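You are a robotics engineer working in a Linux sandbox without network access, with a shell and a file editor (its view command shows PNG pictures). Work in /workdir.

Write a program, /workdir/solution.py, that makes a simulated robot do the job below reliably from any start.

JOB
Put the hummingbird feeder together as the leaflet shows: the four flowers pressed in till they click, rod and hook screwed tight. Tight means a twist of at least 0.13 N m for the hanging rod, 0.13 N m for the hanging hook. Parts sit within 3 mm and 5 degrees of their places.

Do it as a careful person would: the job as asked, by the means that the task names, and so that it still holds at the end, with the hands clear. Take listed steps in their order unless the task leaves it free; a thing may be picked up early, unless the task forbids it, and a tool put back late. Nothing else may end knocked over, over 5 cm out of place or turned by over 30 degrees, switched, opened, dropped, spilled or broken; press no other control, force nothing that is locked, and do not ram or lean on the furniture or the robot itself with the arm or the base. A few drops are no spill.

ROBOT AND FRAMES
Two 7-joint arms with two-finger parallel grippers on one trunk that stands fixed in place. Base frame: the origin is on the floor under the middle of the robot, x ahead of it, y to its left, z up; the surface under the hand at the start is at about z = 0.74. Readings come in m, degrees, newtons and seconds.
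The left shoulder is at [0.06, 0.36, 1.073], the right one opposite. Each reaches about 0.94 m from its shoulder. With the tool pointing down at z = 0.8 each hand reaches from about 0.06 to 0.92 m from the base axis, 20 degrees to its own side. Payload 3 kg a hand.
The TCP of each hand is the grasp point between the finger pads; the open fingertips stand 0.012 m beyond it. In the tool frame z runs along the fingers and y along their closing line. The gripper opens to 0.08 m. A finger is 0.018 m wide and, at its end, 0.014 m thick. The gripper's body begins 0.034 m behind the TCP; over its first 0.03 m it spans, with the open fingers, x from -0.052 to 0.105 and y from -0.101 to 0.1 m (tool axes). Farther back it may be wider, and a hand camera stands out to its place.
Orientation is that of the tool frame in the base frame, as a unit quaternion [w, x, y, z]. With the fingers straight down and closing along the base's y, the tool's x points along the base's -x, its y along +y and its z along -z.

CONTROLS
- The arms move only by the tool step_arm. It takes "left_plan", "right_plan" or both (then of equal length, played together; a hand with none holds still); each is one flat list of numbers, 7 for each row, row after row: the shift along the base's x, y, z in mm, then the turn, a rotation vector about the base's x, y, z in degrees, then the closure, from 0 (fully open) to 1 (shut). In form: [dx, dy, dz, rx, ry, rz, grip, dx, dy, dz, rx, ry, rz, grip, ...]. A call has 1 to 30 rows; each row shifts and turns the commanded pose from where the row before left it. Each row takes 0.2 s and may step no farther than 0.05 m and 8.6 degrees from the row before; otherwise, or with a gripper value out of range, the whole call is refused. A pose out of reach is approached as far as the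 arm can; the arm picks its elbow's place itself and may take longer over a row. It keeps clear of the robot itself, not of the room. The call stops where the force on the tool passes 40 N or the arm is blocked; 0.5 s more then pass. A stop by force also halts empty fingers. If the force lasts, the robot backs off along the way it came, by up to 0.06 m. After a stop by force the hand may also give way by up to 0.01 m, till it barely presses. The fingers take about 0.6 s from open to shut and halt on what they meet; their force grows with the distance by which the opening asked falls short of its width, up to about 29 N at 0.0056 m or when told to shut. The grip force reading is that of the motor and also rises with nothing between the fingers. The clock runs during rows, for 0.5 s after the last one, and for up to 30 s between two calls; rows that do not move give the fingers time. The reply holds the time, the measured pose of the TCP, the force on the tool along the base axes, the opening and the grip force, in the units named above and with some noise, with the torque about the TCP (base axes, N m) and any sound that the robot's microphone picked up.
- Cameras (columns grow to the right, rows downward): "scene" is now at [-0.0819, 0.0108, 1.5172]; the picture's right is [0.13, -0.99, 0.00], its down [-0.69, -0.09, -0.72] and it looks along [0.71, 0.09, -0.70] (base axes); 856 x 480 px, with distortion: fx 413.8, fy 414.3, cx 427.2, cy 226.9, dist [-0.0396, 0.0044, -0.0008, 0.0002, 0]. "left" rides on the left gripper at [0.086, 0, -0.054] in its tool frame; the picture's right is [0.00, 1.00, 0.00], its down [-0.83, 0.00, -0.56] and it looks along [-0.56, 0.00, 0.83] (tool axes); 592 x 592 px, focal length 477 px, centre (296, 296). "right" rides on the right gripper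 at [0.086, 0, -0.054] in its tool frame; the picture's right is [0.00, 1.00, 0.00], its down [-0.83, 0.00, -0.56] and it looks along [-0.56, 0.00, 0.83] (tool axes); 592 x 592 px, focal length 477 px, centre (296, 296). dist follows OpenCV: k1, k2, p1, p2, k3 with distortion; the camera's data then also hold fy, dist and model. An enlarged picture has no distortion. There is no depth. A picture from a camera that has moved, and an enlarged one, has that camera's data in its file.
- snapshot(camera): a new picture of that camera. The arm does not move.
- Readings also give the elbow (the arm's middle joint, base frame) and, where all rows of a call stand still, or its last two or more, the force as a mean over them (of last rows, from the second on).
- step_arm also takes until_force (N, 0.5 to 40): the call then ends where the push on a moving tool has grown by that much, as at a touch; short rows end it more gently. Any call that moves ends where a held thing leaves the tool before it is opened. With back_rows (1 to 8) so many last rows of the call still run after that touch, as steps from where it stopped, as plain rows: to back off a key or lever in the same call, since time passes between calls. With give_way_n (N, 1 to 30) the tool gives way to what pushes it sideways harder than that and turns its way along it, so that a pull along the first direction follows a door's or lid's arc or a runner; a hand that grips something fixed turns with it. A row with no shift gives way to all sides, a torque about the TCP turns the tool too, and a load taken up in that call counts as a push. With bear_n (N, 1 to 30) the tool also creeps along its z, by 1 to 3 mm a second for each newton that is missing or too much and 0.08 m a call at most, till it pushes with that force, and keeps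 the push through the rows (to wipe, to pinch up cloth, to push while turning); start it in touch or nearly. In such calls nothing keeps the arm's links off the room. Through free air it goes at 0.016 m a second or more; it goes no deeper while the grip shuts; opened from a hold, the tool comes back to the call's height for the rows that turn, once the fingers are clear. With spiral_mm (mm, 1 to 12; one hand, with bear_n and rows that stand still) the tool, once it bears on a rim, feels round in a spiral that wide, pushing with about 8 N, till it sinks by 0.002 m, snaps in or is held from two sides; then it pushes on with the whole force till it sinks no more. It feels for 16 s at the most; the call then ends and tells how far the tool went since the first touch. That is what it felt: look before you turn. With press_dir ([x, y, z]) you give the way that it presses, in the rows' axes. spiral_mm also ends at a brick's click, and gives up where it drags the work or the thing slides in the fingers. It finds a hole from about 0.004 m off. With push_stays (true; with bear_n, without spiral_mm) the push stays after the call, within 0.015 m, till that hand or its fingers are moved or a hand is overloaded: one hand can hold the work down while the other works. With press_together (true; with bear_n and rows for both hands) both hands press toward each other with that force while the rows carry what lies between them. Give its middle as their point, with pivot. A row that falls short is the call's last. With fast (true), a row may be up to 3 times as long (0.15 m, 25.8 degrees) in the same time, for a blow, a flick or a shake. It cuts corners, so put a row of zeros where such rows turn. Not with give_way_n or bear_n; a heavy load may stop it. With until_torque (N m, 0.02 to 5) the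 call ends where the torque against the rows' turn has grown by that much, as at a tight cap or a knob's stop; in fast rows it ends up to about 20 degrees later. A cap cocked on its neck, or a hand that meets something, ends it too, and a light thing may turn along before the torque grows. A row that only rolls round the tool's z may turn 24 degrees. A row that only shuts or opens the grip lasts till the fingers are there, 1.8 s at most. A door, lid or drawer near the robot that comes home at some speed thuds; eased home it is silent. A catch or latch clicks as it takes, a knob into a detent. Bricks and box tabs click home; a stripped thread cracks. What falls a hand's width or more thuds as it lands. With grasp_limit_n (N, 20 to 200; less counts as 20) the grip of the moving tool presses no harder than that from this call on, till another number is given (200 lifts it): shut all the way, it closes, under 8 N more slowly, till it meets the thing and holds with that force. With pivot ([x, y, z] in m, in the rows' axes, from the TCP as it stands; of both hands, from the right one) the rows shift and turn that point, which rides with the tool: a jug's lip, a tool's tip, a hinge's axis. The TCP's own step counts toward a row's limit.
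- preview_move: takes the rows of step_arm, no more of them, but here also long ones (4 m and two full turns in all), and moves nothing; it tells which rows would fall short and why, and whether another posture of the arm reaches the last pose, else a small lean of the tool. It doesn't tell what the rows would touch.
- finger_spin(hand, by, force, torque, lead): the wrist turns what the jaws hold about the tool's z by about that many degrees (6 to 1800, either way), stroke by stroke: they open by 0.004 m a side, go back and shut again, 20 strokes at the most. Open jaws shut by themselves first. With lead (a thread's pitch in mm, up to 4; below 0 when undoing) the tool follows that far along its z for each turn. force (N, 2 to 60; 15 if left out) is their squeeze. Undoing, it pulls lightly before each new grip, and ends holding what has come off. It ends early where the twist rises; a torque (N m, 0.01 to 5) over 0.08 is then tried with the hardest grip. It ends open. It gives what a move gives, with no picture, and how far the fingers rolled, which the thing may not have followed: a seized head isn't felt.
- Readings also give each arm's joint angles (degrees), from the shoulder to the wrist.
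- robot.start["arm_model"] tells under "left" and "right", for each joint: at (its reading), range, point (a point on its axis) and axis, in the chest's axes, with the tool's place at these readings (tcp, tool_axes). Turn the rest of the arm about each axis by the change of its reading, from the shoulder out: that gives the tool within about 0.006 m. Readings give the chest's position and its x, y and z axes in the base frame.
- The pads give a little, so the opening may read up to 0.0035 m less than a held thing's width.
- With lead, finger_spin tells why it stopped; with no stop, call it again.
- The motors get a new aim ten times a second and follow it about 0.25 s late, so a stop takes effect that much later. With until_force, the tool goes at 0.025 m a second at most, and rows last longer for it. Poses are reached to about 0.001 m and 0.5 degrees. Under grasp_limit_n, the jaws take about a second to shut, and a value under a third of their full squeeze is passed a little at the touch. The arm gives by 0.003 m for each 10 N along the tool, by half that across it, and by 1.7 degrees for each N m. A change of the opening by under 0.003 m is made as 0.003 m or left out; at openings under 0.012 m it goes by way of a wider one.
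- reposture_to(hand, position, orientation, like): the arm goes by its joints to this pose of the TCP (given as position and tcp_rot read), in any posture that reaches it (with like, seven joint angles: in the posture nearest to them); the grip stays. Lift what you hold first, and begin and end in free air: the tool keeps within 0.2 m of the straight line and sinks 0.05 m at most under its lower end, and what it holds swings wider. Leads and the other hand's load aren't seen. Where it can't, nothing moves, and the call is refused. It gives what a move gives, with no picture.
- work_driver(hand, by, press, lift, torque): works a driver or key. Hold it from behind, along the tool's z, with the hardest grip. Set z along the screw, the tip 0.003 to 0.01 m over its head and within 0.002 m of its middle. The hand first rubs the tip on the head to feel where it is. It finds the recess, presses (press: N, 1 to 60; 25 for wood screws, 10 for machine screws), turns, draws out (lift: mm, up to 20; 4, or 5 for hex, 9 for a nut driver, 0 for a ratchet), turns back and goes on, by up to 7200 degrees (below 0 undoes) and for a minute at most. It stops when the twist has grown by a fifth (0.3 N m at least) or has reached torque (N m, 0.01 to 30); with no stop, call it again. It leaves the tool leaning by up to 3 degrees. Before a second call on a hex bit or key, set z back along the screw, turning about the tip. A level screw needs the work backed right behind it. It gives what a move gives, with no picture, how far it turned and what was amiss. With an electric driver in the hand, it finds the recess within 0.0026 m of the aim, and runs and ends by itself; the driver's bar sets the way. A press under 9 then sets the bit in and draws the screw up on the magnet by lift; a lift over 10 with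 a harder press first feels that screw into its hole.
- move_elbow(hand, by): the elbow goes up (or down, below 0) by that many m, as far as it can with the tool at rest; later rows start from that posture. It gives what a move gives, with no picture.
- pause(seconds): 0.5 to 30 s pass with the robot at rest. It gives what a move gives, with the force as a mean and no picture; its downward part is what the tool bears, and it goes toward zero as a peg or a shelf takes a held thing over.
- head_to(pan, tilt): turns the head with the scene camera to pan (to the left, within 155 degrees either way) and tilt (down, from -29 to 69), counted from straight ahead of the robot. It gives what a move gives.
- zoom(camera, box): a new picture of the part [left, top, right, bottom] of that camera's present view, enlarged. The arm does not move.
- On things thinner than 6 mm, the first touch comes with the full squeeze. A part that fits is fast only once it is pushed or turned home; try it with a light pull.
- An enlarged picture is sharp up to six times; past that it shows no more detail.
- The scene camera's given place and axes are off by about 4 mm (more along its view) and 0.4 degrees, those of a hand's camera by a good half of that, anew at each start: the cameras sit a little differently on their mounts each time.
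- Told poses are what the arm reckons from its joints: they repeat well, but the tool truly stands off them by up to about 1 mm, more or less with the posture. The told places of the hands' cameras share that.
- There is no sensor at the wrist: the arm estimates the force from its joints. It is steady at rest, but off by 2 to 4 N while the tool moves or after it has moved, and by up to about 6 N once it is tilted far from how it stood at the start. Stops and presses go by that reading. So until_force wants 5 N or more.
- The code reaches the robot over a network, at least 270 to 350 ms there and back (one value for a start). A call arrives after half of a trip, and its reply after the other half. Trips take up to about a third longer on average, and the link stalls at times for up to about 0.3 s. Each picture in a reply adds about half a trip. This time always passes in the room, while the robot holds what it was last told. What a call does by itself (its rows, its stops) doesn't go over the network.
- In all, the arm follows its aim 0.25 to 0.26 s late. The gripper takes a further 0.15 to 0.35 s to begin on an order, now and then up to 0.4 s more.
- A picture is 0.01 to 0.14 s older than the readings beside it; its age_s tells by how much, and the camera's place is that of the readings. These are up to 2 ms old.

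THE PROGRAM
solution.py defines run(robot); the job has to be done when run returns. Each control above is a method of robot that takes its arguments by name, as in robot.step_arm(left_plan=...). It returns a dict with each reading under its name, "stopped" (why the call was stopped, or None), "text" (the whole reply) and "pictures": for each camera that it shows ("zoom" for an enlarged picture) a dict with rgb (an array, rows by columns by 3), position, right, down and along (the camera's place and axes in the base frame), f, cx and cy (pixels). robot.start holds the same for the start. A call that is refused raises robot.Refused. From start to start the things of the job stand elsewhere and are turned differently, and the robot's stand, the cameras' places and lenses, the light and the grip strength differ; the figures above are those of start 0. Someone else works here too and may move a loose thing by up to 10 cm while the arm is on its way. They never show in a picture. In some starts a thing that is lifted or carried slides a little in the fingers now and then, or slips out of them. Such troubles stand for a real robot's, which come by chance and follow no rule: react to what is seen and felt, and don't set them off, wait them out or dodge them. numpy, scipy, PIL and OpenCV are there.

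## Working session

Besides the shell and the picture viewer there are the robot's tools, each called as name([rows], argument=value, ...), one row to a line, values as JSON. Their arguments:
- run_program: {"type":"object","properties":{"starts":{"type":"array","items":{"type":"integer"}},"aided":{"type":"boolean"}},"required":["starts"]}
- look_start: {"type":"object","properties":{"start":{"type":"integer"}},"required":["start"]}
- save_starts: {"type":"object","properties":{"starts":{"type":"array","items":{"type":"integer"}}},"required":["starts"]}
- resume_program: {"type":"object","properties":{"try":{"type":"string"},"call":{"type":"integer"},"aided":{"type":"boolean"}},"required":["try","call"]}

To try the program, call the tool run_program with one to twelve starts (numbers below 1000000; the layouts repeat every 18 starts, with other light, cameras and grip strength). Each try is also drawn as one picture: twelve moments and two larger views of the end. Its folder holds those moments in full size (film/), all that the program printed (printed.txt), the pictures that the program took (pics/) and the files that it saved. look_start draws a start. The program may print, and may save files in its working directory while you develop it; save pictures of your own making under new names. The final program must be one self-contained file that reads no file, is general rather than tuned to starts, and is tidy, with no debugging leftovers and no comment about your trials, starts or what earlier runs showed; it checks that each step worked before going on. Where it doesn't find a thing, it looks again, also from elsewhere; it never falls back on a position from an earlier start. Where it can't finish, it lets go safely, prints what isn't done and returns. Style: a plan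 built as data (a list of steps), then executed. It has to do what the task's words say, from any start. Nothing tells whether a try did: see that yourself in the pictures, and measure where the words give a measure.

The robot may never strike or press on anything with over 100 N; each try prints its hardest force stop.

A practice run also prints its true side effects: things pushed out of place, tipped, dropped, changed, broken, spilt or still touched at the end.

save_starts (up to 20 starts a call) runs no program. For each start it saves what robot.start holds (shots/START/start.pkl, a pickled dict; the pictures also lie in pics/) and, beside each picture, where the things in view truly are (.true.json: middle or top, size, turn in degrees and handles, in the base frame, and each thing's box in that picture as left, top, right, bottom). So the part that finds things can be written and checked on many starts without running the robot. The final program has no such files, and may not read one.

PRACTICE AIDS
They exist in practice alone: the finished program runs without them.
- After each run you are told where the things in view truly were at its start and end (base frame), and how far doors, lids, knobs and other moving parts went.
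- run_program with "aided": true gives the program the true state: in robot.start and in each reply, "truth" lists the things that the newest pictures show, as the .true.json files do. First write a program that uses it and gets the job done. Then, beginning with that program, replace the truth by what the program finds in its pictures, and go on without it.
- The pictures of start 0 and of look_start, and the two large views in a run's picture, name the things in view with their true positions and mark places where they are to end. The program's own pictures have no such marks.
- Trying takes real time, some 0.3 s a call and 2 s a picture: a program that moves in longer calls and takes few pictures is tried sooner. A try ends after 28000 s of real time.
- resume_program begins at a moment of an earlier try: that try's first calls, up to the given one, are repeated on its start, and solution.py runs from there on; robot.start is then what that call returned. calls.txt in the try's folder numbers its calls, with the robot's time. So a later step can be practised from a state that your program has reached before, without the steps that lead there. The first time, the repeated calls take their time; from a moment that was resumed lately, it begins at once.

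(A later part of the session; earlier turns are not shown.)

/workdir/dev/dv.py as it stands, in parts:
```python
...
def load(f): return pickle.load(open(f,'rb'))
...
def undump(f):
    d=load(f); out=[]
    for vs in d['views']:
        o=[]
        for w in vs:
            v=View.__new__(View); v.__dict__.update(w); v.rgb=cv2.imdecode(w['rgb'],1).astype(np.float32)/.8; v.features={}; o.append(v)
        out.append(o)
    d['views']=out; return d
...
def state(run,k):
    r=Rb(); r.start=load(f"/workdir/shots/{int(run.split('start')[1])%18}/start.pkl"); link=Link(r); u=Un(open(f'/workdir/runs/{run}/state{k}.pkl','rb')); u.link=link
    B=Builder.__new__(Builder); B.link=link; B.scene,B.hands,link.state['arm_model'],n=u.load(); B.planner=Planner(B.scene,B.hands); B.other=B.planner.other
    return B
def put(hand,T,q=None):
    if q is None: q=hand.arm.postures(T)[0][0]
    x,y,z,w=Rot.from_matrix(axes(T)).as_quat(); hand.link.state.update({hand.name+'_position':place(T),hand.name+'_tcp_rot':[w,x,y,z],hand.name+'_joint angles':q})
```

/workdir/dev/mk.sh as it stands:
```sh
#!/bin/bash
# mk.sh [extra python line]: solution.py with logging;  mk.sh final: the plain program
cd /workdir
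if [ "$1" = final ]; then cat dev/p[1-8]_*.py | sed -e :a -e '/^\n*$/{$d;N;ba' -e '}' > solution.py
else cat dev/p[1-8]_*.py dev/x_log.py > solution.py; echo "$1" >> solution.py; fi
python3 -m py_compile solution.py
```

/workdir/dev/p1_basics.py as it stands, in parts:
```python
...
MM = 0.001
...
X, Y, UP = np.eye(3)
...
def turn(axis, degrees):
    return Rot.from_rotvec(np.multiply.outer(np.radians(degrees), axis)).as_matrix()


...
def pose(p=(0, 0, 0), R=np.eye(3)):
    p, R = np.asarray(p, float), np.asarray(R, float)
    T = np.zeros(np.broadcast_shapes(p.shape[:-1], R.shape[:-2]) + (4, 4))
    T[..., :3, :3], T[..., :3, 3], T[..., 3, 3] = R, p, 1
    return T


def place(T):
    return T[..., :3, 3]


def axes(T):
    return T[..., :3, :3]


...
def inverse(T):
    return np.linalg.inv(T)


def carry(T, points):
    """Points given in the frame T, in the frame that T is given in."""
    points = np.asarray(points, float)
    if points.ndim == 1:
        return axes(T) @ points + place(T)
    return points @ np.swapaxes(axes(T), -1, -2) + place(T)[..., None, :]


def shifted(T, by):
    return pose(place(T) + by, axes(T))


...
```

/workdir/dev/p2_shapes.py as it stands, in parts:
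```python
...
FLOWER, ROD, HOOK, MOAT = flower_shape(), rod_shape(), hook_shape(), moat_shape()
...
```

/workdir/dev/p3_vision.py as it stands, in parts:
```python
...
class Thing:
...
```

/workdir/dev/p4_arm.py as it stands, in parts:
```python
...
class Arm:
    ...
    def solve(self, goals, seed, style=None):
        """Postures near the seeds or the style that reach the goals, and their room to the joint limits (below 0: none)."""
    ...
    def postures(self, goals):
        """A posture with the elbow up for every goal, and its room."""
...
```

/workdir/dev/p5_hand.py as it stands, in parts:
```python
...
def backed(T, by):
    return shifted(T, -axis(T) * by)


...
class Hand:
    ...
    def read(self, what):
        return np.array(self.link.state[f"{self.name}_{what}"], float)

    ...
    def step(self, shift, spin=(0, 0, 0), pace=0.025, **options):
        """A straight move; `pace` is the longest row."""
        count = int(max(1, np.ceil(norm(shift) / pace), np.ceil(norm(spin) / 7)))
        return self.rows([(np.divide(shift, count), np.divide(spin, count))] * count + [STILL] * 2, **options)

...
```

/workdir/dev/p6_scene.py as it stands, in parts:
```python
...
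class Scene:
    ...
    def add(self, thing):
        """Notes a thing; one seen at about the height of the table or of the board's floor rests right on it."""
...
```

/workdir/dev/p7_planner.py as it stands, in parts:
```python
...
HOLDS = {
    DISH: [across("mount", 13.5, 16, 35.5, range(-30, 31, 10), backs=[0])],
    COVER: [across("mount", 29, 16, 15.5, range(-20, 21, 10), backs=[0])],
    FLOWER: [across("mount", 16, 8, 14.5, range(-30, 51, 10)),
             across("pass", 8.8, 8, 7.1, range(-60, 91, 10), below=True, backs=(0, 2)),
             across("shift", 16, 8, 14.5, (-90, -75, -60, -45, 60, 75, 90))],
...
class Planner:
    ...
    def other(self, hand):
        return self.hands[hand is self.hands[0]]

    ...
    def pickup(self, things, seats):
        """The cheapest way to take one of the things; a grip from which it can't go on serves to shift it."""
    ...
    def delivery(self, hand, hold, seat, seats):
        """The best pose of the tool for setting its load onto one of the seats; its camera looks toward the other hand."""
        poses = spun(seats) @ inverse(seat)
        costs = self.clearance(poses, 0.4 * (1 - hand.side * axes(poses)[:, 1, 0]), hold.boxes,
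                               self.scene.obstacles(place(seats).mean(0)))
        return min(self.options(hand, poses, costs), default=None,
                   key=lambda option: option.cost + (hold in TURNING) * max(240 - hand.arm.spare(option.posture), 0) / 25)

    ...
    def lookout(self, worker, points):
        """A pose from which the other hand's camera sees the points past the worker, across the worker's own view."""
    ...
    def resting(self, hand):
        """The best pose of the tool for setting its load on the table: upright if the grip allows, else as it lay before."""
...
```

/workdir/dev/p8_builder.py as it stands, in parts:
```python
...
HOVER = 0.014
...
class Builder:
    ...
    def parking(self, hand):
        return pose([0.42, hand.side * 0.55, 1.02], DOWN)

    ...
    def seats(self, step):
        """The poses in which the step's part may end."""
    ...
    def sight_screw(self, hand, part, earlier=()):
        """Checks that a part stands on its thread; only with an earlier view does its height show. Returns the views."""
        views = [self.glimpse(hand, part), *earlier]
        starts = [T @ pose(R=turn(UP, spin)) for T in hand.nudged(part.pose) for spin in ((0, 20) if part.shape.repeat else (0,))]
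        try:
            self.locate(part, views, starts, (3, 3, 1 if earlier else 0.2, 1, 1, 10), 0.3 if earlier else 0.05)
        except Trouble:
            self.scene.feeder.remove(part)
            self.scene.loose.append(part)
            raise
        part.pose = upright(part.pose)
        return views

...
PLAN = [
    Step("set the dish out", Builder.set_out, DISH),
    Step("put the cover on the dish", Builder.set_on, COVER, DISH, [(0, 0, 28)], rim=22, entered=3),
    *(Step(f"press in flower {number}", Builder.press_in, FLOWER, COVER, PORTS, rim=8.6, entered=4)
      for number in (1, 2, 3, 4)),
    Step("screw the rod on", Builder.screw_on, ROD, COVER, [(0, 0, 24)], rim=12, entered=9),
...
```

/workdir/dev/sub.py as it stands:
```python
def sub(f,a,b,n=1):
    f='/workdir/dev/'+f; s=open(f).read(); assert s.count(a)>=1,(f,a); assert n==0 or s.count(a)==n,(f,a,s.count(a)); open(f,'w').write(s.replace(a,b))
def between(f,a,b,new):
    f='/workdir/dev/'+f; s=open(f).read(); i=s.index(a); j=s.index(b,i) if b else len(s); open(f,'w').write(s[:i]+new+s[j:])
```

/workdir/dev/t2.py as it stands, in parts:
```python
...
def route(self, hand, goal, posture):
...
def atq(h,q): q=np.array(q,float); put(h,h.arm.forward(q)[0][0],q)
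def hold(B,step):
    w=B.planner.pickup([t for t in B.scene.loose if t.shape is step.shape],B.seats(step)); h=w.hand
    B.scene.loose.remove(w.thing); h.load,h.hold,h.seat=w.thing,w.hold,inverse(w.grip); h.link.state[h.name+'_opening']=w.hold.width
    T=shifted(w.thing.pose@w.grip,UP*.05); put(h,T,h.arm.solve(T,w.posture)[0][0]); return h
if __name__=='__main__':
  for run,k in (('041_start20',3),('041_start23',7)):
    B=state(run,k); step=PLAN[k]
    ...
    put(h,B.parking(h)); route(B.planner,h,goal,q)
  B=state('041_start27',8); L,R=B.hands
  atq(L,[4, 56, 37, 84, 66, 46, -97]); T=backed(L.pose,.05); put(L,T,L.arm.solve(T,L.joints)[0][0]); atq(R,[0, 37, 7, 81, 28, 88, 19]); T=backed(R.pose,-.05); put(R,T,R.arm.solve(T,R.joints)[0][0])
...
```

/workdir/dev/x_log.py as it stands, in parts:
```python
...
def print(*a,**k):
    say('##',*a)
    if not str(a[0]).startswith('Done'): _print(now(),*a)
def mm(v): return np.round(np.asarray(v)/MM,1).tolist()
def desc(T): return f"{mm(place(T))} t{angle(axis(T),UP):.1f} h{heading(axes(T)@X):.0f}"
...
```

```bash
cd /workdir; export OMP_NUM_THREADS=1 OPENBLAS_NUM_THREADS=1; python3 - <<'E'
exec(open('/workdir/dev/sub.py').read())
sub('p8_builder.py','(3, 3, 1 if earlier else 0.2, 1, 1, 10)','(3, 3, 1 if earlier else 0.05, 1, 1, 10)')
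E
cat > dev/t3.py <<'E'
exec(open('/workdir/dev/t2.py').read().split("if __name__")[0])
import time
def R(B,h,g,q=None):
    t=time.time(); q=h.arm.postures(g)[0][0] if q is None else q
    r=B.planner.route(h,g,q); print('route',h.name,r and [mm(place(T)) for T in r[0]],round(time.time()-t,1))
for run,k in (('041_start20',3),('041_start23',7)):
    B=state(run,k); step=PLAN[k]
    if k==3: B.scene.loose=[t for t in B.scene.loose if t.shape is not FLOWER]+[Thing(FLOWER,pose([.637,-.177,.74],turn(UP,-46)))]
    h=hold(B,step); put(B.other(h),B.parking(B.other(h))); print(B.other(h).joints)
    best=B.planner.delivery(h,h.hold,h.seat,B.seats(step)); goal=shifted(best.pose, UP * (step.rim * MM + HOVER)); q=h.arm.solve(goal,best.posture)[0][0]
    R(B,h,goal,q); put(h,goal,q); h.load.pose=goal@h.seat
    t=time.time(); o=B.planner.lookout(h,carry(h.load.pose,h.load.shape.sparse)); print('lookout',o and o.cost,time.time()-t)
B=state('041_start27',8); L,Rr=B.hands
atq(L,[4, 56, 37, 84, 66, 46, -97]); T=backed(L.pose,.05); put(L,T,L.arm.solve(T,L.joints)[0][0]); atq(Rr,[0, 37, 7, 81, 28, 88, 19]); T=backed(Rr.pose,-.05); put(Rr,T,Rr.arm.solve(T,Rr.joints)[0][0])
R(B,L,B.parking(L))
B=state('041_start18',8); step=PLAN[8]; h=hold(B,step)
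d=undump('/workdir/runs/041_start18/d0507_sight.pkl'); put(h,d['hand']); h.taken=axes(h.load.pose); h.load.pose=d['pose']; h.seat=inverse(d['hand'])@d['pose']
t=time.time(); o=B.planner.resting(h); print(desc(o.pose@h.seat),o.cost,time.time()-t)
B=state('041_start20',8); hk=B.scene.loose.pop(); B.scene.add(hk); print(desc(hk.pose)); w=B.planner.pickup([hk],B.seats(PLAN[8])); print(w and (w.cost,w.use,HOLDS[HOOK].index(w.hold)))
E
python3 dev/t3.py; dev/mk.sh "LIMIT=2500"
```

```text
[-21.1391 -20.875   -6.6053 148.6105  -2.9716  52.1751 -25.4889]
route right [[637.1, -177.0, 920.0], [545.0, 239.9, 920.0]] 0.0
lookout 3.5881415433787334 0.1797034740447998
[-21.1305 -20.8998  -6.6021 148.6077  -2.967   52.2035 -25.481 ]
route right [[847.2, -19.9, 980.0], [573.4, 193.1, 980.0]] 0.1
lookout 3.9344488861089566 0.1807243824005127
route left [[667.1, -23.3, 1050.0], [420.0, 550.0, 1050.0]] 0.1
[560.0, -40.0, 751.1] t91.0 h41 1.4024462120469687 0.15567374229431152
[716.4, -0.2, 760.9] t99.4 h149
(np.float64(15.47963255620931), 'shift', 5)
```

run_program(starts=[36,37,38,39,43,46,48,49,50,51,52,53])

```text
start 36: the program ran to its end; ended at 1101 s after 621 calls; force stops 0; side effects: none; picture: runs/042_start36/film.png
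truly, at the start (base frame, m): nectar dish middle [0.768, 0.102, 0.772], turned -135.0 degrees; feeder cover middle [0.633, 0.36, 0.752], turned -82.0 degrees; ant moat middle [0.858, -0.124, 0.752], turned -72.0 degrees; feeder flower middle [0.641, -0.103, 0.751], turned -128.0 degrees; feeder flower middle [0.718, -0.304, 0.753], turned 149.0 degrees; feeder flower middle [0.639, -0.201, 0.751], turned -6.0 degrees; feeder flower middle [0.81, -0.309, 0.751], turned 44.0 degrees; hanging rod middle [0.767, -0.135, 0.812], turned -90.0 degrees; hanging hook middle [0.727, -0.056, 0.758], turned 161.0 degrees; feeder parts board middle [0.735, -0.135, 0.753], turned -90.0 degrees
truly, at the end (base frame, m): feeder cover middle [0.594, 0.141, 0.78], turned -61.0 degrees; ant moat middle [0.594, 0.141, 0.898], turned 27.0 degrees; feeder flower middle [0.639, 0.166, 0.781], turned -116.0 degrees; feeder flower middle [0.619, 0.096, 0.781], turned 163.0 degrees; feeder flower middle [0.569, 0.187, 0.781], turned 74.0 degrees; feeder flower middle [0.548, 0.116, 0.781], turned 133.0 degrees; hanging rod middle [0.594, 0.141, 0.856], turned -76.0 degrees; hanging hook middle [0.594, 0.141, 0.941], turned -67.0 degrees
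[  31   33.9] set the dish out: the dish is not where it should be
[ 551  964.1] screw the hook on: the hook slipped out of the right hand
[ 566  992.6] screw the hook on: the hook is not where it should be

start 37: the program ran to its end; ended at 925 s after 509 calls; force stops 0; side effects: none; picture: runs/042_start37/film.png
truly, at the start (base frame, m): nectar dish middle [0.787, 0.116, 0.772], turned -88.0 degrees; feeder cover middle [0.655, 0.334, 0.752], turned -101.0 degrees; ant moat middle [0.767, -0.073, 0.76], turned -90.0 degrees; feeder flower middle [0.678, 0.029, 0.753], turned 14.0 degrees; feeder flower middle [0.638, -0.12, 0.751], turned 171.0 degrees; feeder flower middle [0.827, -0.26, 0.751], turned 171.0 degrees; feeder flower middle [0.641, -0.163, 0.751], turned -82.0 degrees; hanging rod middle [0.767, -0.135, 0.812], turned -90.0 degrees; hanging hook middle [0.671, -0.219, 0.778], turned -43.0 degrees; feeder parts board middle [0.735, -0.135, 0.753], turned -90.0 degrees
truly, at the end (base frame, m): nectar dish middle [0.572, 0.157, 0.772], turned 60.0 degrees; feeder cover middle [0.572, 0.157, 0.78], turned 71.0 degrees; ant moat middle [0.572, 0.157, 0.898], turned -52.0 degrees; feeder flower middle [0.555, 0.108, 0.781], turned -95.0 degrees; feeder flower middle [0.523, 0.174, 0.781], turned 129.0 degrees; feeder flower middle [0.621, 0.14, 0.781], turned 41.0 degrees; feeder flower middle [0.589, 0.206, 0.781], turned -169.0 degrees; hanging rod middle [0.572, 0.157, 0.856], turned 53.0 degrees; hanging hook middle [0.572, 0.157, 0.941], turned 48.0 degrees

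start 38: the program ran to its end; ended at 910 s after 513 calls; force stops 0; side effects: none; picture: runs/042_start38/film.png
truly, at the start (base frame, m): nectar dish middle [0.807, 0.232, 0.772], turned 80.0 degrees; feeder cover middle [0.793, 0.449, 0.752], turned 78.0 degrees; ant moat middle [0.872, 0.087, 0.752], turned 145.0 degrees; feeder flower middle [0.801, -0.114, 0.751], turned 43.0 degrees; feeder flower middle [0.64, 0.077, 0.751], turned -128.0 degrees; feeder flower middle [0.638, -0.008, 0.751], turned -108.0 degrees; feeder flower middle [0.67, -0.069, 0.76], turned 83.0 degrees; hanging rod middle [0.767, 0.015, 0.812], turned -90.0 degrees; hanging hook middle [0.732, 0.025, 0.756], turned 149.0 degrees; feeder parts board middle [0.735, 0.015, 0.753], turned -90.0 degrees
truly, at the end (base frame, m): feeder cover middle [0.573, 0.183, 0.78], turned -127.0 degrees; ant moat middle [0.572, 0.184, 0.898], turned -148.0 degrees; feeder flower middle [0.615, 0.152, 0.781], turned 153.0 degrees; feeder flower middle [0.531, 0.215, 0.781], turned -112.0 degrees; feeder flower middle [0.604, 0.225, 0.781], turned -20.0 degrees; feeder flower middle [0.542, 0.142, 0.781], turned -164.0 degrees; hanging rod middle [0.573, 0.183, 0.856], turned 30.0 degrees; hanging hook middle [0.573, 0.184, 0.941], turned -39.0 degrees

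start 39: the program ran to its end; ended at 962 s after 532 calls; force stops 0; side effects: none; picture: runs/042_start39/film.png
truly, at the start (base frame, m): nectar dish middle [0.739, 0.157, 0.772], turned 0.0 degrees; feeder cover middle [0.762, 0.367, 0.752], turned 84.0 degrees; ant moat middle [0.766, -0.029, 0.76], turned -91.0 degrees; feeder flower middle [0.723, -0.085, 0.759], turned 91.0 degrees; feeder flower middle [0.636, 0.002, 0.751], turned -67.0 degrees; feeder flower middle [0.778, 0.083, 0.751], turned -108.0 degrees; feeder flower middle [0.635, -0.177, 0.751], turned -99.0 degrees; hanging rod middle [0.766, -0.091, 0.812], turned -91.0 degrees; hanging hook middle [0.763, -0.183, 0.756], turned -94.0 degrees; feeder parts board middle [0.734, -0.091, 0.753], turned -91.0 degrees
truly, at the end (base frame, m): feeder cover middle [0.571, 0.184, 0.78], turned 74.0 degrees; ant moat middle [0.571, 0.184, 0.898], turned 34.0 degrees; feeder flower middle [0.521, 0.198, 0.781], turned -90.0 degrees; feeder flower middle [0.621, 0.169, 0.781], turned -35.0 degrees; feeder flower middle [0.586, 0.234, 0.781], turned -1.0 degrees; feeder flower middle [0.557, 0.134, 0.781], turned -63.0 degrees; hanging rod middle [0.572, 0.184, 0.856], turned -44.0 degrees; hanging hook middle [0.571, 0.184, 0.941], turned 59.0 degrees

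start 43: the program ran to its end; ended at 1064 s after 595 calls; force stops 0; side effects: none; picture: runs/042_start43/film.png
truly, at the start (base frame, m): nectar dish middle [0.778, 0.176, 0.772], turned -106.0 degrees; feeder cover middle [0.647, 0.431, 0.752], turned 160.0 degrees; ant moat middle [0.861, -0.125, 0.752], turned -158.0 degrees; feeder flower middle [0.763, 0.042, 0.751], turned -81.0 degrees; feeder flower middle [0.64, -0.04, 0.751], turned -123.0 degrees; feeder flower middle [0.835, -0.194, 0.751], turned -91.0 degrees; feeder flower middle [0.732, -0.21, 0.751], turned 61.0 degrees; hanging rod middle [0.767, -0.085, 0.812], turned -90.0 degrees; hanging hook middle [0.64, -0.173, 0.754], turned 114.0 degrees; feeder parts board middle [0.735, -0.085, 0.753], turned -90.0 degrees; hummingbird feeder leaflet middle [1.059, 0.096, 0.873], turned -84.0 degrees
truly, at the end (base frame, m): feeder cover middle [0.575, 0.189, 0.78], turned 144.0 degrees; ant moat middle [0.575, 0.189, 0.898], turned -66.0 degrees; feeder flower middle [0.533, 0.22, 0.781], turned -156.0 degrees; feeder flower middle [0.605, 0.231, 0.781], turned -47.0 degrees; feeder flower middle [0.544, 0.147, 0.781], turned -71.0 degrees; feeder flower middle [0.617, 0.159, 0.782], turned 113.0 degrees; hanging rod middle [0.575, 0.189, 0.856], turned 99.0 degrees; hanging hook middle [0.575, 0.189, 0.941], turned -52.0 degrees
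[  46   66.8] put the cover on the dish: the cover is not where it should be
[ 146  236.6] press in flower 2: the flower slipped out of the right hand
[ 248  424.3] screw the rod on: the rod slipped out of the right hand

start 46: the program ran to its end; ended at 1006 s after 566 calls; force stops 0; side effects: none; picture: runs/042_start46/film.png
truly, at the start (base frame, m): nectar dish middle [0.796, 0.116, 0.772], turned -179.0 degrees; feeder cover middle [0.654, 0.348, 0.752], turned 19.0 degrees; ant moat middle [0.869, -0.105, 0.752], turned 119.0 degrees; feeder flower middle [0.647, 0.042, 0.751], turned -97.0 degrees; feeder flower middle [0.657, -0.011, 0.765], turned 175.0 degrees; feeder flower middle [0.789, -0.164, 0.759], turned 44.0 degrees; feeder flower middle [0.681, -0.21, 0.751], turned 50.0 degrees; hanging rod middle [0.767, -0.085, 0.812], turned -90.0 degrees; hanging hook middle [0.639, -0.078, 0.75], turned 178.0 degrees; feeder parts board middle [0.735, -0.085, 0.753], turned -90.0 degrees
truly, at the end (base frame, m): feeder cover middle [0.572, 0.177, 0.78], turned -92.0 degrees; ant moat middle [0.572, 0.177, 0.899], turned -75.0 degrees; feeder flower middle [0.57, 0.125, 0.781], turned 177.0 degrees; feeder flower middle [0.52, 0.179, 0.781], turned 132.0 degrees; feeder flower middle [0.624, 0.175, 0.781], turned -15.0 degrees; feeder flower middle [0.573, 0.229, 0.781], turned 30.0 degrees; hanging rod middle [0.572, 0.177, 0.857], turned 48.0 degrees; hanging hook middle [0.572, 0.177, 0.941], turned 58.0 degrees
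[  33   37.6] set the dish out: the dish is not where it should be
[ 391  675.8] screw the hook on: the hook slipped out of the left hand

start 48: the program ran to its end; ended at 967 s after 560 calls; force stops 0; side effects: none; picture: runs/042_start48/film.png
truly, at the start (base frame, m): nectar dish middle [0.771, 0.203, 0.772], turned 89.0 degrees; feeder cover middle [0.632, 0.452, 0.752], turned 116.0 degrees; ant moat middle [0.855, -0.015, 0.752], turned -9.0 degrees; feeder flower middle [0.685, 0.069, 0.765], turned 63.0 degrees; feeder flower middle [0.603, -0.036, 0.751], turned -43.0 degrees; feeder flower middle [0.766, 0.072, 0.765], turned -29.0 degrees; feeder flower middle [0.68, -0.203, 0.753], turned 40.0 degrees; hanging rod middle [0.767, -0.035, 0.812], turned -90.0 degrees; hanging hook middle [0.828, -0.121, 0.753], turned -159.0 degrees; feeder parts board middle [0.735, -0.035, 0.753], turned -90.0 degrees
truly, at the end (base frame, m): feeder cover middle [0.563, 0.209, 0.78], turned 112.0 degrees; ant moat middle [0.563, 0.209, 0.898], turned 67.0 degrees; feeder flower middle [0.582, 0.161, 0.781], turned 98.0 degrees; feeder flower middle [0.515, 0.189, 0.781], turned 52.0 degrees; feeder flower middle [0.543, 0.257, 0.781], turned -53.0 degrees; feeder flower middle [0.611, 0.228, 0.781], turned -83.0 degrees; hanging rod middle [0.563, 0.209, 0.856], turned 129.0 degrees; hanging hook middle [0.563, 0.209, 0.941], turned 148.0 degrees

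start 49: the program ran to its end; ended at 941 s after 531 calls; force stops 0; side effects: none; picture: runs/042_start49/film.png
truly, at the start (base frame, m): nectar dish middle [0.745, 0.145, 0.772], turned -90.0 degrees; feeder cover middle [0.688, 0.354, 0.752], turned 7.0 degrees; ant moat middle [0.773, -0.024, 0.76], turned -92.0 degrees; feeder flower middle [0.693, 0.072, 0.751], turned -147.0 degrees; feeder flower middle [0.831, -0.215, 0.751], turned -51.0 degrees; feeder flower middle [0.64, -0.091, 0.751], turned 13.0 degrees; feeder flower middle [0.661, -0.149, 0.765], turned -106.0 degrees; hanging rod middle [0.771, -0.085, 0.812], turned -92.0 degrees; hanging hook middle [0.78, 0.036, 0.754], turned 31.0 degrees; feeder parts board middle [0.739, -0.084, 0.753], turned -92.0 degrees
truly, at the end (base frame, m): nectar dish middle [0.574, 0.208, 0.772], turned 3.0 degrees; feeder cover middle [0.573, 0.208, 0.78], turned -41.0 degrees; ant moat middle [0.574, 0.208, 0.899], turned 129.0 degrees; feeder flower middle [0.607, 0.247, 0.781], turned -101.0 degrees; feeder flower middle [0.613, 0.174, 0.781], turned -72.0 degrees; feeder flower middle [0.534, 0.241, 0.781], turned 124.0 degrees; feeder flower middle [0.539, 0.168, 0.781], turned -41.0 degrees; hanging rod middle [0.574, 0.208, 0.857], turned 32.0 degrees; hanging hook middle [0.574, 0.208, 0.941], turned -59.0 degrees
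[  33   39.3] set the dish out: the dish is not where it should be

start 50: the program ran to its end; ended at 982 s after 526 calls; force stops 0; side effects: none; picture: runs/042_start50/film.png
truly, at the start (base frame, m): nectar dish middle [0.839, 0.178, 0.772], turned -96.0 degrees; feeder cover middle [0.666, 0.464, 0.752], turned -32.0 degrees; ant moat middle [0.817, 0.027, 0.76], turned -90.0 degrees; feeder flower middle [0.687, 0.075, 0.751], turned 127.0 degrees; feeder flower middle [0.805, -0.196, 0.751], turned -58.0 degrees; feeder flower middle [0.656, -0.061, 0.751], turned 152.0 degrees; feeder flower middle [0.774, -0.078, 0.759], turned -44.0 degrees; hanging rod middle [0.817, -0.035, 0.812], turned -90.0 degrees; hanging hook middle [0.721, -0.015, 0.778], turned 45.0 degrees; feeder parts board middle [0.785, -0.035, 0.753], turned -90.0 degrees
truly, at the end (base frame, m): feeder cover middle [0.608, 0.229, 0.78], turned -122.0 degrees; ant moat middle [0.608, 0.229, 0.898], turned -121.0 degrees; feeder flower middle [0.652, 0.201, 0.781], turned 74.0 degrees; feeder flower middle [0.635, 0.273, 0.781], turned -2.0 degrees; feeder flower middle [0.58, 0.185, 0.781], turned -62.0 degrees; feeder flower middle [0.564, 0.256, 0.781], turned -78.0 degrees; hanging rod middle [0.608, 0.229, 0.856], turned -105.0 degrees; hanging hook middle [0.608, 0.228, 0.941], turned 67.0 degrees

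start 51: the program ran to its end; ended at 975 s after 557 calls; force stops 0; side effects: none; picture: runs/042_start51/film.png
truly, at the start (base frame, m): nectar dish middle [0.816, 0.179, 0.772], turned -90.0 degrees; feeder cover middle [0.674, 0.412, 0.752], turned -98.0 degrees; ant moat middle [0.767, -0.023, 0.76], turned -90.0 degrees; feeder flower middle [0.696, -0.059, 0.762], turned -65.0 degrees; feeder flower middle [0.831, -0.176, 0.751], turned 164.0 degrees; feeder flower middle [0.636, -0.146, 0.751], turned -30.0 degrees; feeder flower middle [0.717, -0.243, 0.751], turned -79.0 degrees; hanging rod middle [0.767, -0.085, 0.812], turned -90.0 degrees; hanging hook middle [0.767, -0.153, 0.778], turned -90.0 degrees; feeder parts board middle [0.735, -0.085, 0.753], turned -90.0 degrees
truly, at the end (base frame, m): nectar dish middle [0.573, 0.192, 0.772], turned -15.0 degrees; feeder cover middle [0.573, 0.191, 0.78], turned -174.0 degrees; ant moat middle [0.573, 0.192, 0.898], turned 91.0 degrees; feeder flower middle [0.522, 0.186, 0.781], turned -85.0 degrees; feeder flower middle [0.568, 0.243, 0.781], turned 81.0 degrees; feeder flower middle [0.579, 0.139, 0.781], turned 65.0 degrees; feeder flower middle [0.625, 0.196, 0.781], turned 121.0 degrees; hanging rod middle [0.574, 0.192, 0.857], turned -98.0 degrees; hanging hook middle [0.574, 0.191, 0.941], turned 86.0 degrees
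[  34   45.0] set the dish out: the dish slipped out of the left hand
[  77  107.3] put the cover on the dish: the cover is not where it should be

start 52: the program ran to its end; ended at 924 s after 517 calls; force stops 0; side effects: none; picture: runs/042_start52/film.png
truly, at the start (base frame, m): nectar dish middle [0.743, 0.128, 0.772], turned -86.0 degrees; feeder cover middle [0.69, 0.356, 0.752], turned -114.0 degrees; ant moat middle [0.767, -0.023, 0.76], turned -90.0 degrees; feeder flower middle [0.667, 0.008, 0.759], turned 162.0 degrees; feeder flower middle [0.64, -0.085, 0.751], turned -59.0 degrees; feeder flower middle [0.608, -0.135, 0.751], turned 130.0 degrees; feeder flower middle [0.639, -0.208, 0.751], turned 12.0 degrees; hanging rod middle [0.767, -0.085, 0.812], turned -90.0 degrees; hanging hook middle [0.733, -0.16, 0.756], turned -9.0 degrees
truly, at the end (base frame, m): feeder cover middle [0.583, 0.174, 0.78], turned -111.0 degrees; ant moat middle [0.583, 0.174, 0.898], turned 42.0 degrees; feeder flower middle [0.631, 0.156, 0.781], turned -20.0 degrees; feeder flower middle [0.564, 0.125, 0.781], turned 130.0 degrees; feeder flower middle [0.534, 0.192, 0.781], turned 144.0 degrees; feeder flower middle [0.601, 0.222, 0.781], turned -141.0 degrees; hanging rod middle [0.583, 0.174, 0.856], turned -32.0 degrees; hanging hook middle [0.583, 0.174, 0.941], turned 143.0 degrees
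[  29   33.9] set the dish out: the dish is not where it should be

start 53: the program ran to its end; ended at 1027 s after 585 calls; force stops 0; side effects: none; picture: runs/042_start53/film.png
truly, at the start (base frame, m): nectar dish middle [0.806, 0.071, 0.772], turned -167.0 degrees; feeder cover middle [0.674, 0.361, 0.752], turned -20.0 degrees; ant moat middle [0.767, -0.123, 0.76], turned -90.0 degrees; feeder flower middle [0.771, -0.233, 0.759], turned 132.0 degrees; feeder flower middle [0.634, -0.153, 0.751], turned 80.0 degrees; feeder flower middle [0.662, -0.266, 0.76], turned -164.0 degrees; feeder flower middle [0.721, -0.06, 0.751], turned 169.0 degrees; hanging rod middle [0.767, -0.185, 0.812], turned -90.0 degrees; hanging hook middle [0.741, -0.314, 0.748], turned 87.0 degrees; feeder parts board middle [0.735, -0.185, 0.753], turned -90.0 degrees
truly, at the end (base frame, m): feeder cover middle [0.585, 0.094, 0.78], turned -30.0 degrees; ant moat middle [0.585, 0.094, 0.898], turned 102.0 degrees; feeder flower middle [0.54, 0.12, 0.781], turned -14.0 degrees; feeder flower middle [0.56, 0.049, 0.781], turned -149.0 degrees; feeder flower middle [0.611, 0.139, 0.781], turned 29.0 degrees; feeder flower middle [0.631, 0.068, 0.781], turned -135.0 degrees; hanging rod middle [0.585, 0.094, 0.856], turned -118.0 degrees; hanging hook middle [0.585, 0.094, 0.941], turned 117.0 degrees
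[ 126  211.2] press in flower 3: the flower slipped out of the right hand
[ 407  709.1] screw the hook on: the hook slipped out of the left hand
```

```bash
cd /workdir/runs; for d in 042_start*; do echo "== $d snaps $(grep -c snap $d/log.txt) cracks $(grep -ci crack $d/log.txt) thuds $(grep -c thud $d/log.txt)"; grep -B1 "push 16\|push 23" $d/log.txt | grep stroke | awk '{printf "%s/%s/p%s:%s  ", $(NF-14),$(NF-13),$(NF-11),$(NF-9)} END{print ""}' >/dev/null; grep "stroke" $d/log.txt | sed -E 's/.*stroke (left|right) (rod|hook) -> ([0-9]+) push ([0-9]+) spin ([-0-9.]+) part \[[^,]*, [^,]*, ([0-9.]+)\].*/\2:\3@\4=\5,z\6/' | awk -F'[=,]' '($2<-5||$2>5||$1!~/@7/){printf "%s  ",$0} END{print ""}'; done; tail -62 042_start36/log.txt | cut -c1-190
```

```text
== 042_start36 snaps 4 cracks 0 thuds 0
rod:225@7=41.5,z791.3  rod:45@16=-23.5,z790.6  rod:45@23=-21.0,z791.6  hook:135@7=-30.5,z910.4  hook:45@16=-23.0,z909.4  hook:135@7=44.0,z910.7  hook:45@16=-42.5,z910.5  hook:45@23=-17.5,z907.3  
== 042_start37 snaps 4 cracks 0 thuds 0
rod:225@7=-5.5,z791.5  rod:135@7=-32.0,z791.5  rod:45@16=-33.0,z790.4  rod:45@23=-16.0,z790.4  hook:225@7=-24.0,z910.3  hook:45@16=-36.5,z910.5  hook:45@23=-31.0,z909.8  
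== 042_start38 snaps 4 cracks 0 thuds 0
rod:225@7=-32.0,z792.4  rod:45@16=-34.5,z791.4  rod:45@23=-11.5,z792.0  hook:135@7=-37.0,z910.6  hook:45@16=-31.5,z910.4  hook:45@23=-30.5,z909.5  
== 042_start39 snaps 4 cracks 0 thuds 0
rod:225@7=-22.5,z791.6  rod:45@16=-22.0,z790.7  rod:45@23=-24.5,z791.6  hook:225@7=-44.0,z910.5  hook:45@16=-25.0,z910.9  hook:45@23=-33.5,z909.6  
== 042_start43 snaps 3 cracks 0 thuds 0
rod:225@7=-14.0,z791.5  rod:45@16=-34.0,z791.5  rod:45@23=-36.0,z791.0  hook:135@7=-41.0,z910.5  hook:45@16=-25.5,z910.5  hook:45@23=-36.0,z910.5  
== 042_start46 snaps 4 cracks 0 thuds 0
rod:225@7=29.0,z792.9  rod:45@16=-30.0,z789.9  rod:45@23=-7.0,z792.9  hook:225@7=-26.5,z910.9  hook:45@16=-33.0,z910.9  hook:45@23=-32.5,z910.4  
== 042_start48 snaps 4 cracks 0 thuds 0
rod:225@7=-30.0,z791.5  rod:45@16=-25.5,z790.5  rod:45@23=-19.5,z792.0  hook:135@7=-44.5,z911.0  hook:45@16=-26.5,z909.5  hook:45@23=-38.5,z907.9  
== 042_start49 snaps 4 cracks 0 thuds 0
rod:225@7=-6.0,z794.0  rod:225@7=13.5,z791.7  rod:45@16=-34.5,z791.1  rod:45@23=-26.0,z791.8  hook:135@7=-26.0,z910.3  hook:45@16=-25.5,z910.3  hook:45@23=-28.0,z910.4  
== 042_start50 snaps 4 cracks 0 thuds 0
rod:225@7=-22.5,z791.2  rod:45@16=-23.0,z790.8  rod:45@23=-22.0,z791.1  hook:225@7=-37.5,z910.5  hook:45@16=-27.0,z910.0  hook:45@23=-34.5,z909.5  
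== 042_start51 snaps 4 cracks 0 thuds 0
rod:225@7=33.0,z792.2  rod:45@16=-18.0,z791.5  rod:45@23=-28.0,z792.5  hook:225@7=-29.5,z911.1  hook:45@16=-1.5,z910.8  hook:135@7=-45.0,z910.9  hook:45@16=-37.5,z911.2  hook:45@23=-36.0,z911.0  
== 042_start52 snaps 4 cracks 0 thuds 0
rod:225@7=-6.0,z795.6  rod:225@7=-18.5,z791.9  rod:45@16=-18.5,z791.2  rod:45@23=-33.0,z792.0  hook:135@7=-5.5,z911.8  hook:135@7=-25.0,z911.1  hook:45@16=-30.5,z911.1  hook:45@23=-34.0,z909.2  
== 042_start53 snaps 4 cracks 0 thuds 0
rod:225@7=-14.0,z792.2  rod:45@16=-30.5,z790.8  rod:45@23=-41.0,z792.4  hook:135@7=-37.0,z911.5  hook:45@16=-26.5,z911.7  hook:45@23=-35.5,z911.0  
[ 548  954.4] stroke right hook -> 45 push 16 spin -23.0 part [568.0, 141.5, 909.4] t0.0 h-8 spare 234 az -9 
[ 550  959.8]  take hook -> 4.1
[ 551  964.1] ## screw the hook on: the hook slipped out of the right hand
[ 551  964.1] recover 
[ 552  966.9] survey 
[ 555  972.7]   travel right -> [471.8, -12.3, 1115.2] t0 az-130 q[27, -3, 13, 116, 1, 68, -10]
[ 556  975.3]   travel left -> [471.3, 295.4, 1114.7] t0 az130 q[6, -25, 2, 137, 1, 68, -42]
[ 558  975.3]  overlook  -> (array([0.6   , 0.1415]), [True, True])
[ 558  975.3]  find_feeder  -> (True, '[595.8, 145.4, 909.4] t0.0 h61')
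[ 559  979.9]   travel right -> [602.1, -254.1, 1114.5] t0 az-130 q[12, -1, -1, 113, 0, 68, -39]
[ 560  982.1]   travel left -> [601.0, 53.2, 1115.0] t0 az130 q[20, 12, 10, 97, -3, 72, -19]
[ 562  982.1]  overlook  -> (array([ 0.73, -0.1 ]), [True, True])
[ 562  982.1]  find_feeder  -> (True, '[595.3, 146.7, 909.4] t0.0 h60')
[ 562  982.1]  add board -> [721.2, -125.1, 740.0] t0.0 h-88
[ 562  982.1] come_over hook
[ 562  982.1]  park right
[ 563  987.6]   travel right -> [420.9, -549.3, 1019.7] t0 az180 q[-20, -21, -8, 149, -3, 52, -25]
[ 565  992.6]  travel left -> [595.7, 146.6, 1013.1] t0 az60 q[15, 8, 7, 117, -1, 55, -98]
[ 566  992.6]  sight left hook v1s10 0.31 moved(tool) [-1.2, -0.5, -2.2] 0.2deg [594.2, 146.0, 911.6] t0.2 h64
[ 566  992.6] ## screw the hook on: the hook is not where it should be
[ 566  992.6] recover 
[ 566  992.6] survey 
[ 568  997.2]   travel left -> [471.0, 300.0, 1115.2] t0 az130 q[5, -25, 3, 138, 1, 67, -43]
[ 569 1000.5]   travel right -> [472.2, -7.3, 1115.4] t0 az-130 q[26, -3, 14, 115, 1, 68, -10]
[ 571 1000.5]  overlook  -> (array([0.6   , 0.1467]), [True, True])
[ 571 1000.5]  find_feeder  -> (True, '[595.7, 146.3, 885.6] t0.0 h-50')
[ 573 1000.5]  add hook -> [595.9, 146.5, 910.8] t0.7 h-51
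[ 574 1007.5]   travel right -> [491.8, -72.6, 1114.5] t0 az-130 q[23, -7, 10, 120, 1, 67, -17]
[ 575 1008.7]   travel left -> [492.3, 232.5, 1115.4] t0 az130 q[12, -19, 4, 132, 2, 67, -35]
[ 577 1008.7]  overlook  -> (array([0.62, 0.08]), [True, True])
[ 577 1008.7]  find_feeder  -> (True, '[595.6, 145.8, 885.6] t0.0 h-50')
[ 577 1008.7]  add board -> [722.4, -125.1, 740.0] t0.0 h-88
[ 577 1008.7]  pickup  -> left shift hold4 cost 11.4 [595.9, 146.5, 910.8] t0.7 h-51
[ 579 1016.9]  travel left -> [602.4, 137.1, 1014.5] t14 az129 q[20, 17, 5, 103, -8, 74, -23]
[ 580 1016.9]  sight left hook v1s5 0.90 moved(tool) [1.5, -1.3, -2.1] 1.7deg [594.7, 145.7, 913.2] t2.3 h-52
[ 584 1024.9]  take hook -> 4.1
[ 584 1024.9] insert  -> load [594.7, 145.7, 913.2] t2.3 h-52 seat [595.6, 145.8, 910.6] t0.0 h-52
[ 584 1024.9] start_thread left
[ 584 1024.9]  park right
[ 585 1028.0]   travel right -> [420.2, -549.7, 1020.1] t0 az-180 q[-20, -21, -7, 149, -3, 52, -25]
[ 588 1037.6] come_over hook
[ 588 1037.6]  park right
[ 588 1037.6]   travel right -> [420.6, -549.2, 1020.0] t0 az-180 q[-20, -21, -7, 149, -3, 52, -25]
[ 591 1046.3]  travel left -> [595.2, 144.3, 1016.1] t0 az138 q[12, 8, 10, 116, -2, 56, -19]
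[ 592 1046.3]  sight left hook v1s10 0.80 moved(tool) [0.6, -0.4, 2.2] 2.2deg [595.2, 143.5, 910.7] t0.2 h138
[ 594 1050.1]  sight left hook v1s10 0.84 moved(tool) [0.1, -0.2, -0.0] 0.8deg [595.3, 143.2, 910.7] t0.8 h138
[ 597 1054.3]  take hook -> 3.7
[ 600 1059.5]  sight left hook v1s10 0.93 moved(tool) [1.2, 0.1, -0.0] 1.5deg [596.2, 143.0, 910.5] t1.9 h4
[ 602 1063.2]  sight left hook v2s10 0.87 moved(tool) [-1.0, 0.2, -0.2] 0.7deg [596.8, 143.1, 910.7] t0.7 h3
[ 603 1063.2] stroke left hook -> 135 push 7 spin 44.0 part [596.8, 143.1, 910.7] t0.0 h3 spare 235 az -177 
[ 605 1068.0]  take hook -> 3.7
[ 609 1077.2]  sight left hook v1s10 0.88 moved(tool) [-0.2, -0.4, -0.0] 0.3deg [597.7, 141.7, 910.5] t0.6 h-42
[ 610 1077.2] stroke left hook -> 45 push 16 spin -42.5 part [597.7, 141.7, 910.5] t0.0 h-42 spare 191 az 138 
[ 612 1081.4]  take hook -> 4.1
[ 616 1089.6]  sight left hook v1s10 0.47 moved(tool) [-7.2, -3.9, -0.0] 1.3deg [594.0, 134.2, 902.5] t1.5 h-66
[ 618 1093.4]  sight left hook v2s10 0.58 moved(tool) [-2.7, -0.3, -4.8] 0.4deg [594.2, 137.1, 907.3] t0.4 h-65
[ 619 1093.4] stroke left hook -> 45 push 23 spin -17.5 part [594.2, 137.1, 907.3] t0.0 h-65 spare 324 az -87 
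[ 620 1096.7] ## Done: screw the hook on
[ 620 1096.7] park left
[ 621 1101.0]  travel left -> [420.3, 549.9, 1019.8] t0 az-180 q[-21, -21, -7, 148, -3, 52, -25]
[ 621 1101.0] park right
[ 621 1101.0]  travel right -> [420.7, -549.3, 1020.0] t0 az-180 q[-20, -21, -7, 149, -3, 52, -25]
```

View /workdir/runs/042_start36/film.png

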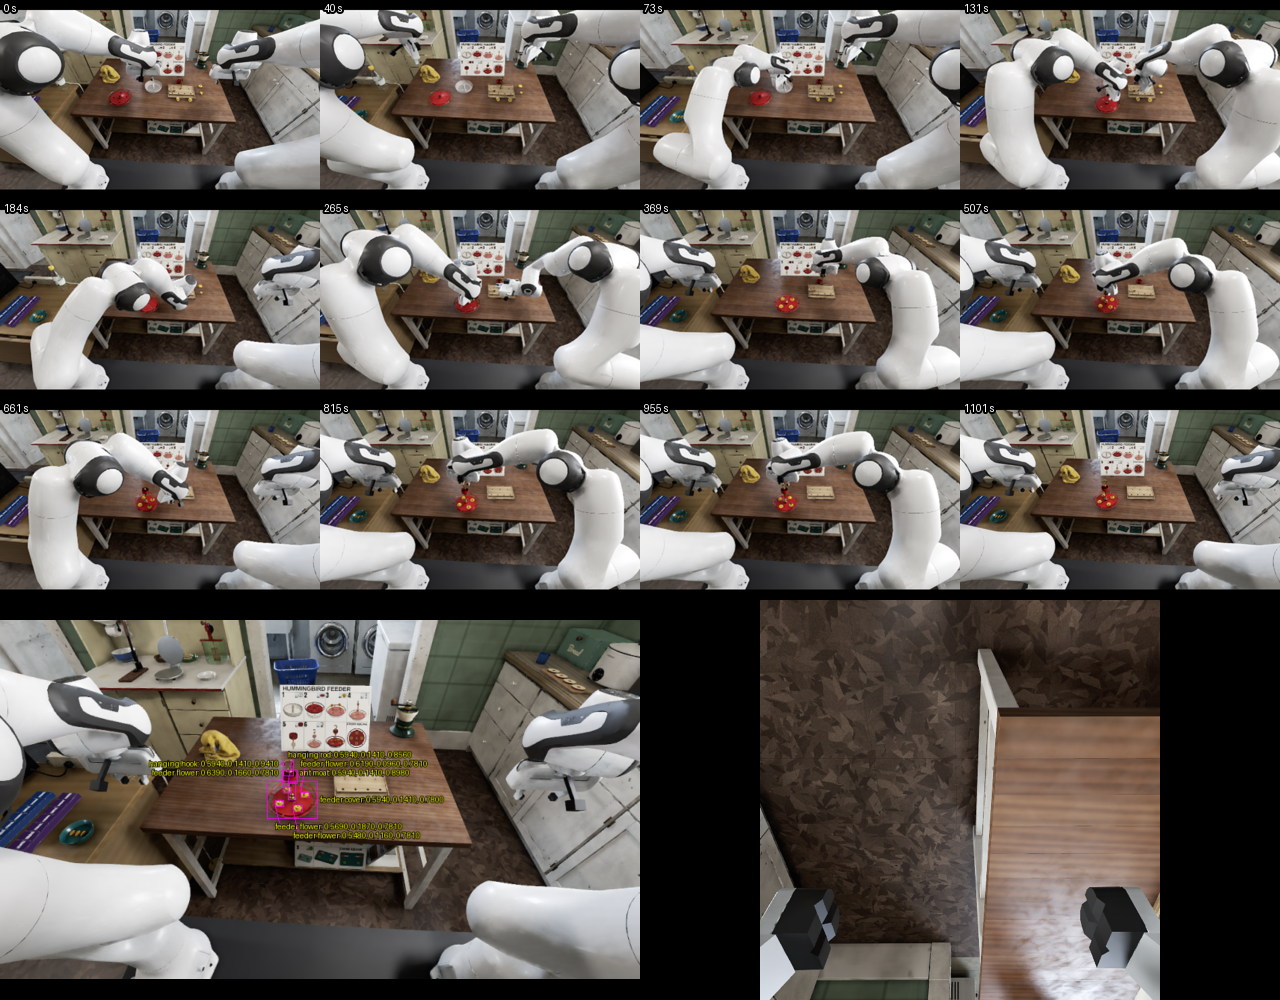

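```bash
cd /workdir/runs; awk '/===== 2/{f=1} /===== 6/{f=0} f' 042_start43/log.txt | grep -v "travel\|lookout" | cut -c1-230; grep -n "until_force" 042_start43/calls.txt | head -5
```

```text
[ 103  150.7] ===== 2 press in flower 1
[ 103  150.7]  pickup  -> left mount hold0 cost 1.6 [639.6, -41.9, 740.2] t3.6 h28
[ 109  166.1]  sight left flower v1s5 0.93 moved(tool) [1.1, -0.8, -0.7] 4.1deg [640.1, -40.8, 740.8] t0.5 h27
[ 112  172.0]  take flower -> 14.7
[ 114  174.6]  sight left flower v1s1 0.91 moved(tool) [-1.0, -0.0, 1.1] 0.6deg [639.6, -41.4, 789.3] t0.5 h27
[ 120  184.4]  compare flower 0.93 0.81 part [605.9, 169.2, 792.7] t1.1 h75 by [-0.6, 0.4, -0.7] base [554.2, 169.6, 768.0] t0.1 h-1 by [-0.1, -0.2, -0.1]
[ 123  191.1] insert  -> load [606.1, 168.3, 769.1] t0.2 h74 seat [606.3, 168.8, 770.0] t0.0 h74
[ 124  193.2]   ~ step_arm left {'until_force': 18} heard: snap | stopped in row 6 (left hand): force F [0.0, -0.7, 1.7] at [607.7, 170.1, 796.9]
[ 126  196.5] ## Done: press in flower 1
[ 126  196.5] ===== 3 press in flower 2
[ 126  196.5]  pickup  -> right mount hold0 cost 1.5 [733.1, -212.4, 740.1] t1.6 h31
[ 131  207.2]  sight right flower v1s5 0.86 moved(tool) [-0.6, 0.8, -1.5] 1.8deg [732.2, -211.3, 741.3] t0.7 h31
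[ 135  214.9]  take flower -> 14.5
[ 137  217.6]  sight right flower v1s1 0.84 moved(tool) [-1.2, -0.0, 1.3] 0.6deg [732.6, -210.3, 788.8] t0.2 h31
[ 145  233.6]  compare flower 0.77 0.89 part [554.9, 116.5, 791.7] t0.7 h44 by [0.1, -0.2, -1.8] base [555.3, 170.0, 768.0] t0.2 h-1 by [1.0, 0.2, -0.1]
[ 146  236.6]    ~ step_arm right {'until_force': 10} stopped in row 3 (right hand): the held thing left the tool F [1.9, -1.4, -0.1] at [554.2, 118.4, 815.2]
[ 146  236.6] ## press in flower 2: the flower slipped out of the right hand
[ 146  236.6] recover 
[ 146  236.6] survey 
[ 151  244.1]  overlook  -> (array([0.6   , 0.1701]), [True, True])
[ 151  244.1]  find_feeder  -> (True, '[554.1, 117.1, 770.0] t0.0 h-15')
[ 153  244.1]  add flower -> [605.7, 168.5, 771.0] t0.9 h-72
[ 159  244.1]  add flower -> [764.8, 39.5, 740.2] t3.5 h9
[ 167  262.4]  overlook  -> (array([ 0.73, -0.1 ]), [True, True])
[ 167  262.4]  find_feeder  -> (False, '[554.1, 117.1, 770.0] t0.0 h-15')
[ 167  262.4]  add board -> [734.2, -87.4, 740.0] t0.0 h-90
[ 169  262.4]  add rod -> [767.6, -87.2, 748.0] t0.1 h-4
[ 171  262.4]  add flower -> [836.0, -196.8, 740.1] t1.7 h-1
[ 173  262.4]  add hook -> [612.3, -187.0, 750.7] t84.1 h114
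[ 175  262.4]  add moat -> [861.7, -127.4, 740.1] t0.3 h0
[ 175  262.4]  pickup  -> right mount hold0 cost 1.2 [605.7, 168.5, 771.0] t0.9 h-72
[ 179  282.5]  sight right flower v1s5 0.95 moved(tool) [-0.7, 1.8, 1.4] 1.0deg [606.6, 170.3, 769.7] t0.4 h-71
[ 182  288.6]  take flower -> 14.7
[ 182  288.6] insert  -> load [606.6, 170.3, 769.7] t0.4 h-71 seat [606.7, 168.4, 770.0] t0.0 h-71
[ 183  290.9]   ~ step_arm right {'until_force': 18} stopped in row 7 (right hand): force F [0.4, 0.2, -0.8] at [607.6, 170.4, 795.9]
[ 184  293.6]   ~ step_arm right {'until_force': 26} stopped in row 9 (right hand): force F [3.4, -0.9, 0.1] at [608.2, 170.6, 795.6]
[ 185  296.9] leave right flower
[ 188  300.8]  sight right flower v1s5 0.93 moved(tool) [-1.7, 3.0, 0.7] 0.3deg [609.1, 171.0, 769.3] t0.3 h-72
[ 188  300.8] ## Done: press in flower 2
[ 188  300.8] ===== 4 press in flower 3
[ 188  300.8]  pickup  -> right mount hold0 cost 1.5 [836.0, -196.8, 740.1] t1.7 h-1
[ 192  313.4]  sight right flower v1s5 0.90 moved(tool) [-0.7, -1.7, -1.0] 1.5deg [835.9, -194.7, 740.9] t0.3 h-1
[ 195  319.6]  take flower -> 14.5
[ 197  322.3]  sight right flower v1s1 0.89 moved(tool) [-1.1, 0.1, 1.3] 0.9deg [834.6, -194.3, 789.5] t0.7 h-1
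[ 203  335.8]  compare flower 0.56 0.82 part [502.2, 167.8, 790.9] t4.5 h-39 by [-1.3, -1.7, -1.7] base [557.5, 171.4, 767.6] t0.1 h-91 by [2.7, 2.4, -0.5]
[ 207  340.4]  compare flower 0.61 0.80 part [505.4, 173.1, 790.7] t1.2 h-36 by [0.0, 0.5, -0.1] base [557.4, 171.9, 767.4] t0.1 h-91 by [-0.1, 0.5, -0.6]
[ 211  348.5] insert  -> load [505.2, 173.8, 769.7] t0.1 h-36 seat [505.5, 173.8, 770.0] t0.0 h-36
[ 212  350.7]   ~ step_arm right {'until_force': 18} heard: snap | stopped in row 7 (right hand): force F [0.5, -0.6, 1.6] at [505.1, 172.7, 799.3]
[ 214  353.8] ## Done: press in flower 3
[ 214  353.8] ===== 5 press in flower 4
[ 214  353.8]  pickup  -> left mount hold0 cost 1.6 [764.8, 39.5, 740.2] t3.5 h9
[ 218  366.1]  sight left flower v1s5 0.92 moved(tool) [0.5, 1.7, -1.9] 3.3deg [762.5, 40.4, 742.1] t0.6 h9
[ 222  373.6]  take flower -> 14.5
[ 224  376.3]  sight left flower v1s1 0.85 moved(tool) [-1.3, -0.1, 1.2] 1.5deg [763.2, 41.2, 790.4] t1.4 h9
[ 231  390.3]  compare flower 0.81 0.74 part [560.1, 224.0, 792.6] t1.1 h-122 by [-0.0, -0.0, -0.2] base [557.7, 171.3, 767.8] t0.0 h-92 by [0.3, -0.6, -0.3]
[ 235  398.3]    ~ step_arm left {'until_force': 6} heard: snap | stopped in row 3 (left hand): force F [-0.8, -0.4, -0.8] at [560.0, 223.8, 800.1]
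[ 235  398.3] insert  -> load [560.3, 223.3, 769.1] t0.2 h-122 seat [559.4, 223.2, 770.0] t0.0 h-122
[ 236  400.2]   ~ step_arm left {'until_force': 18} stopped in row 5 (left hand): force F [-0.8, -0.1, 0.2] at [560.6, 223.6, 800.0]
[ 238  403.6] ## Done: press in flower 4
```

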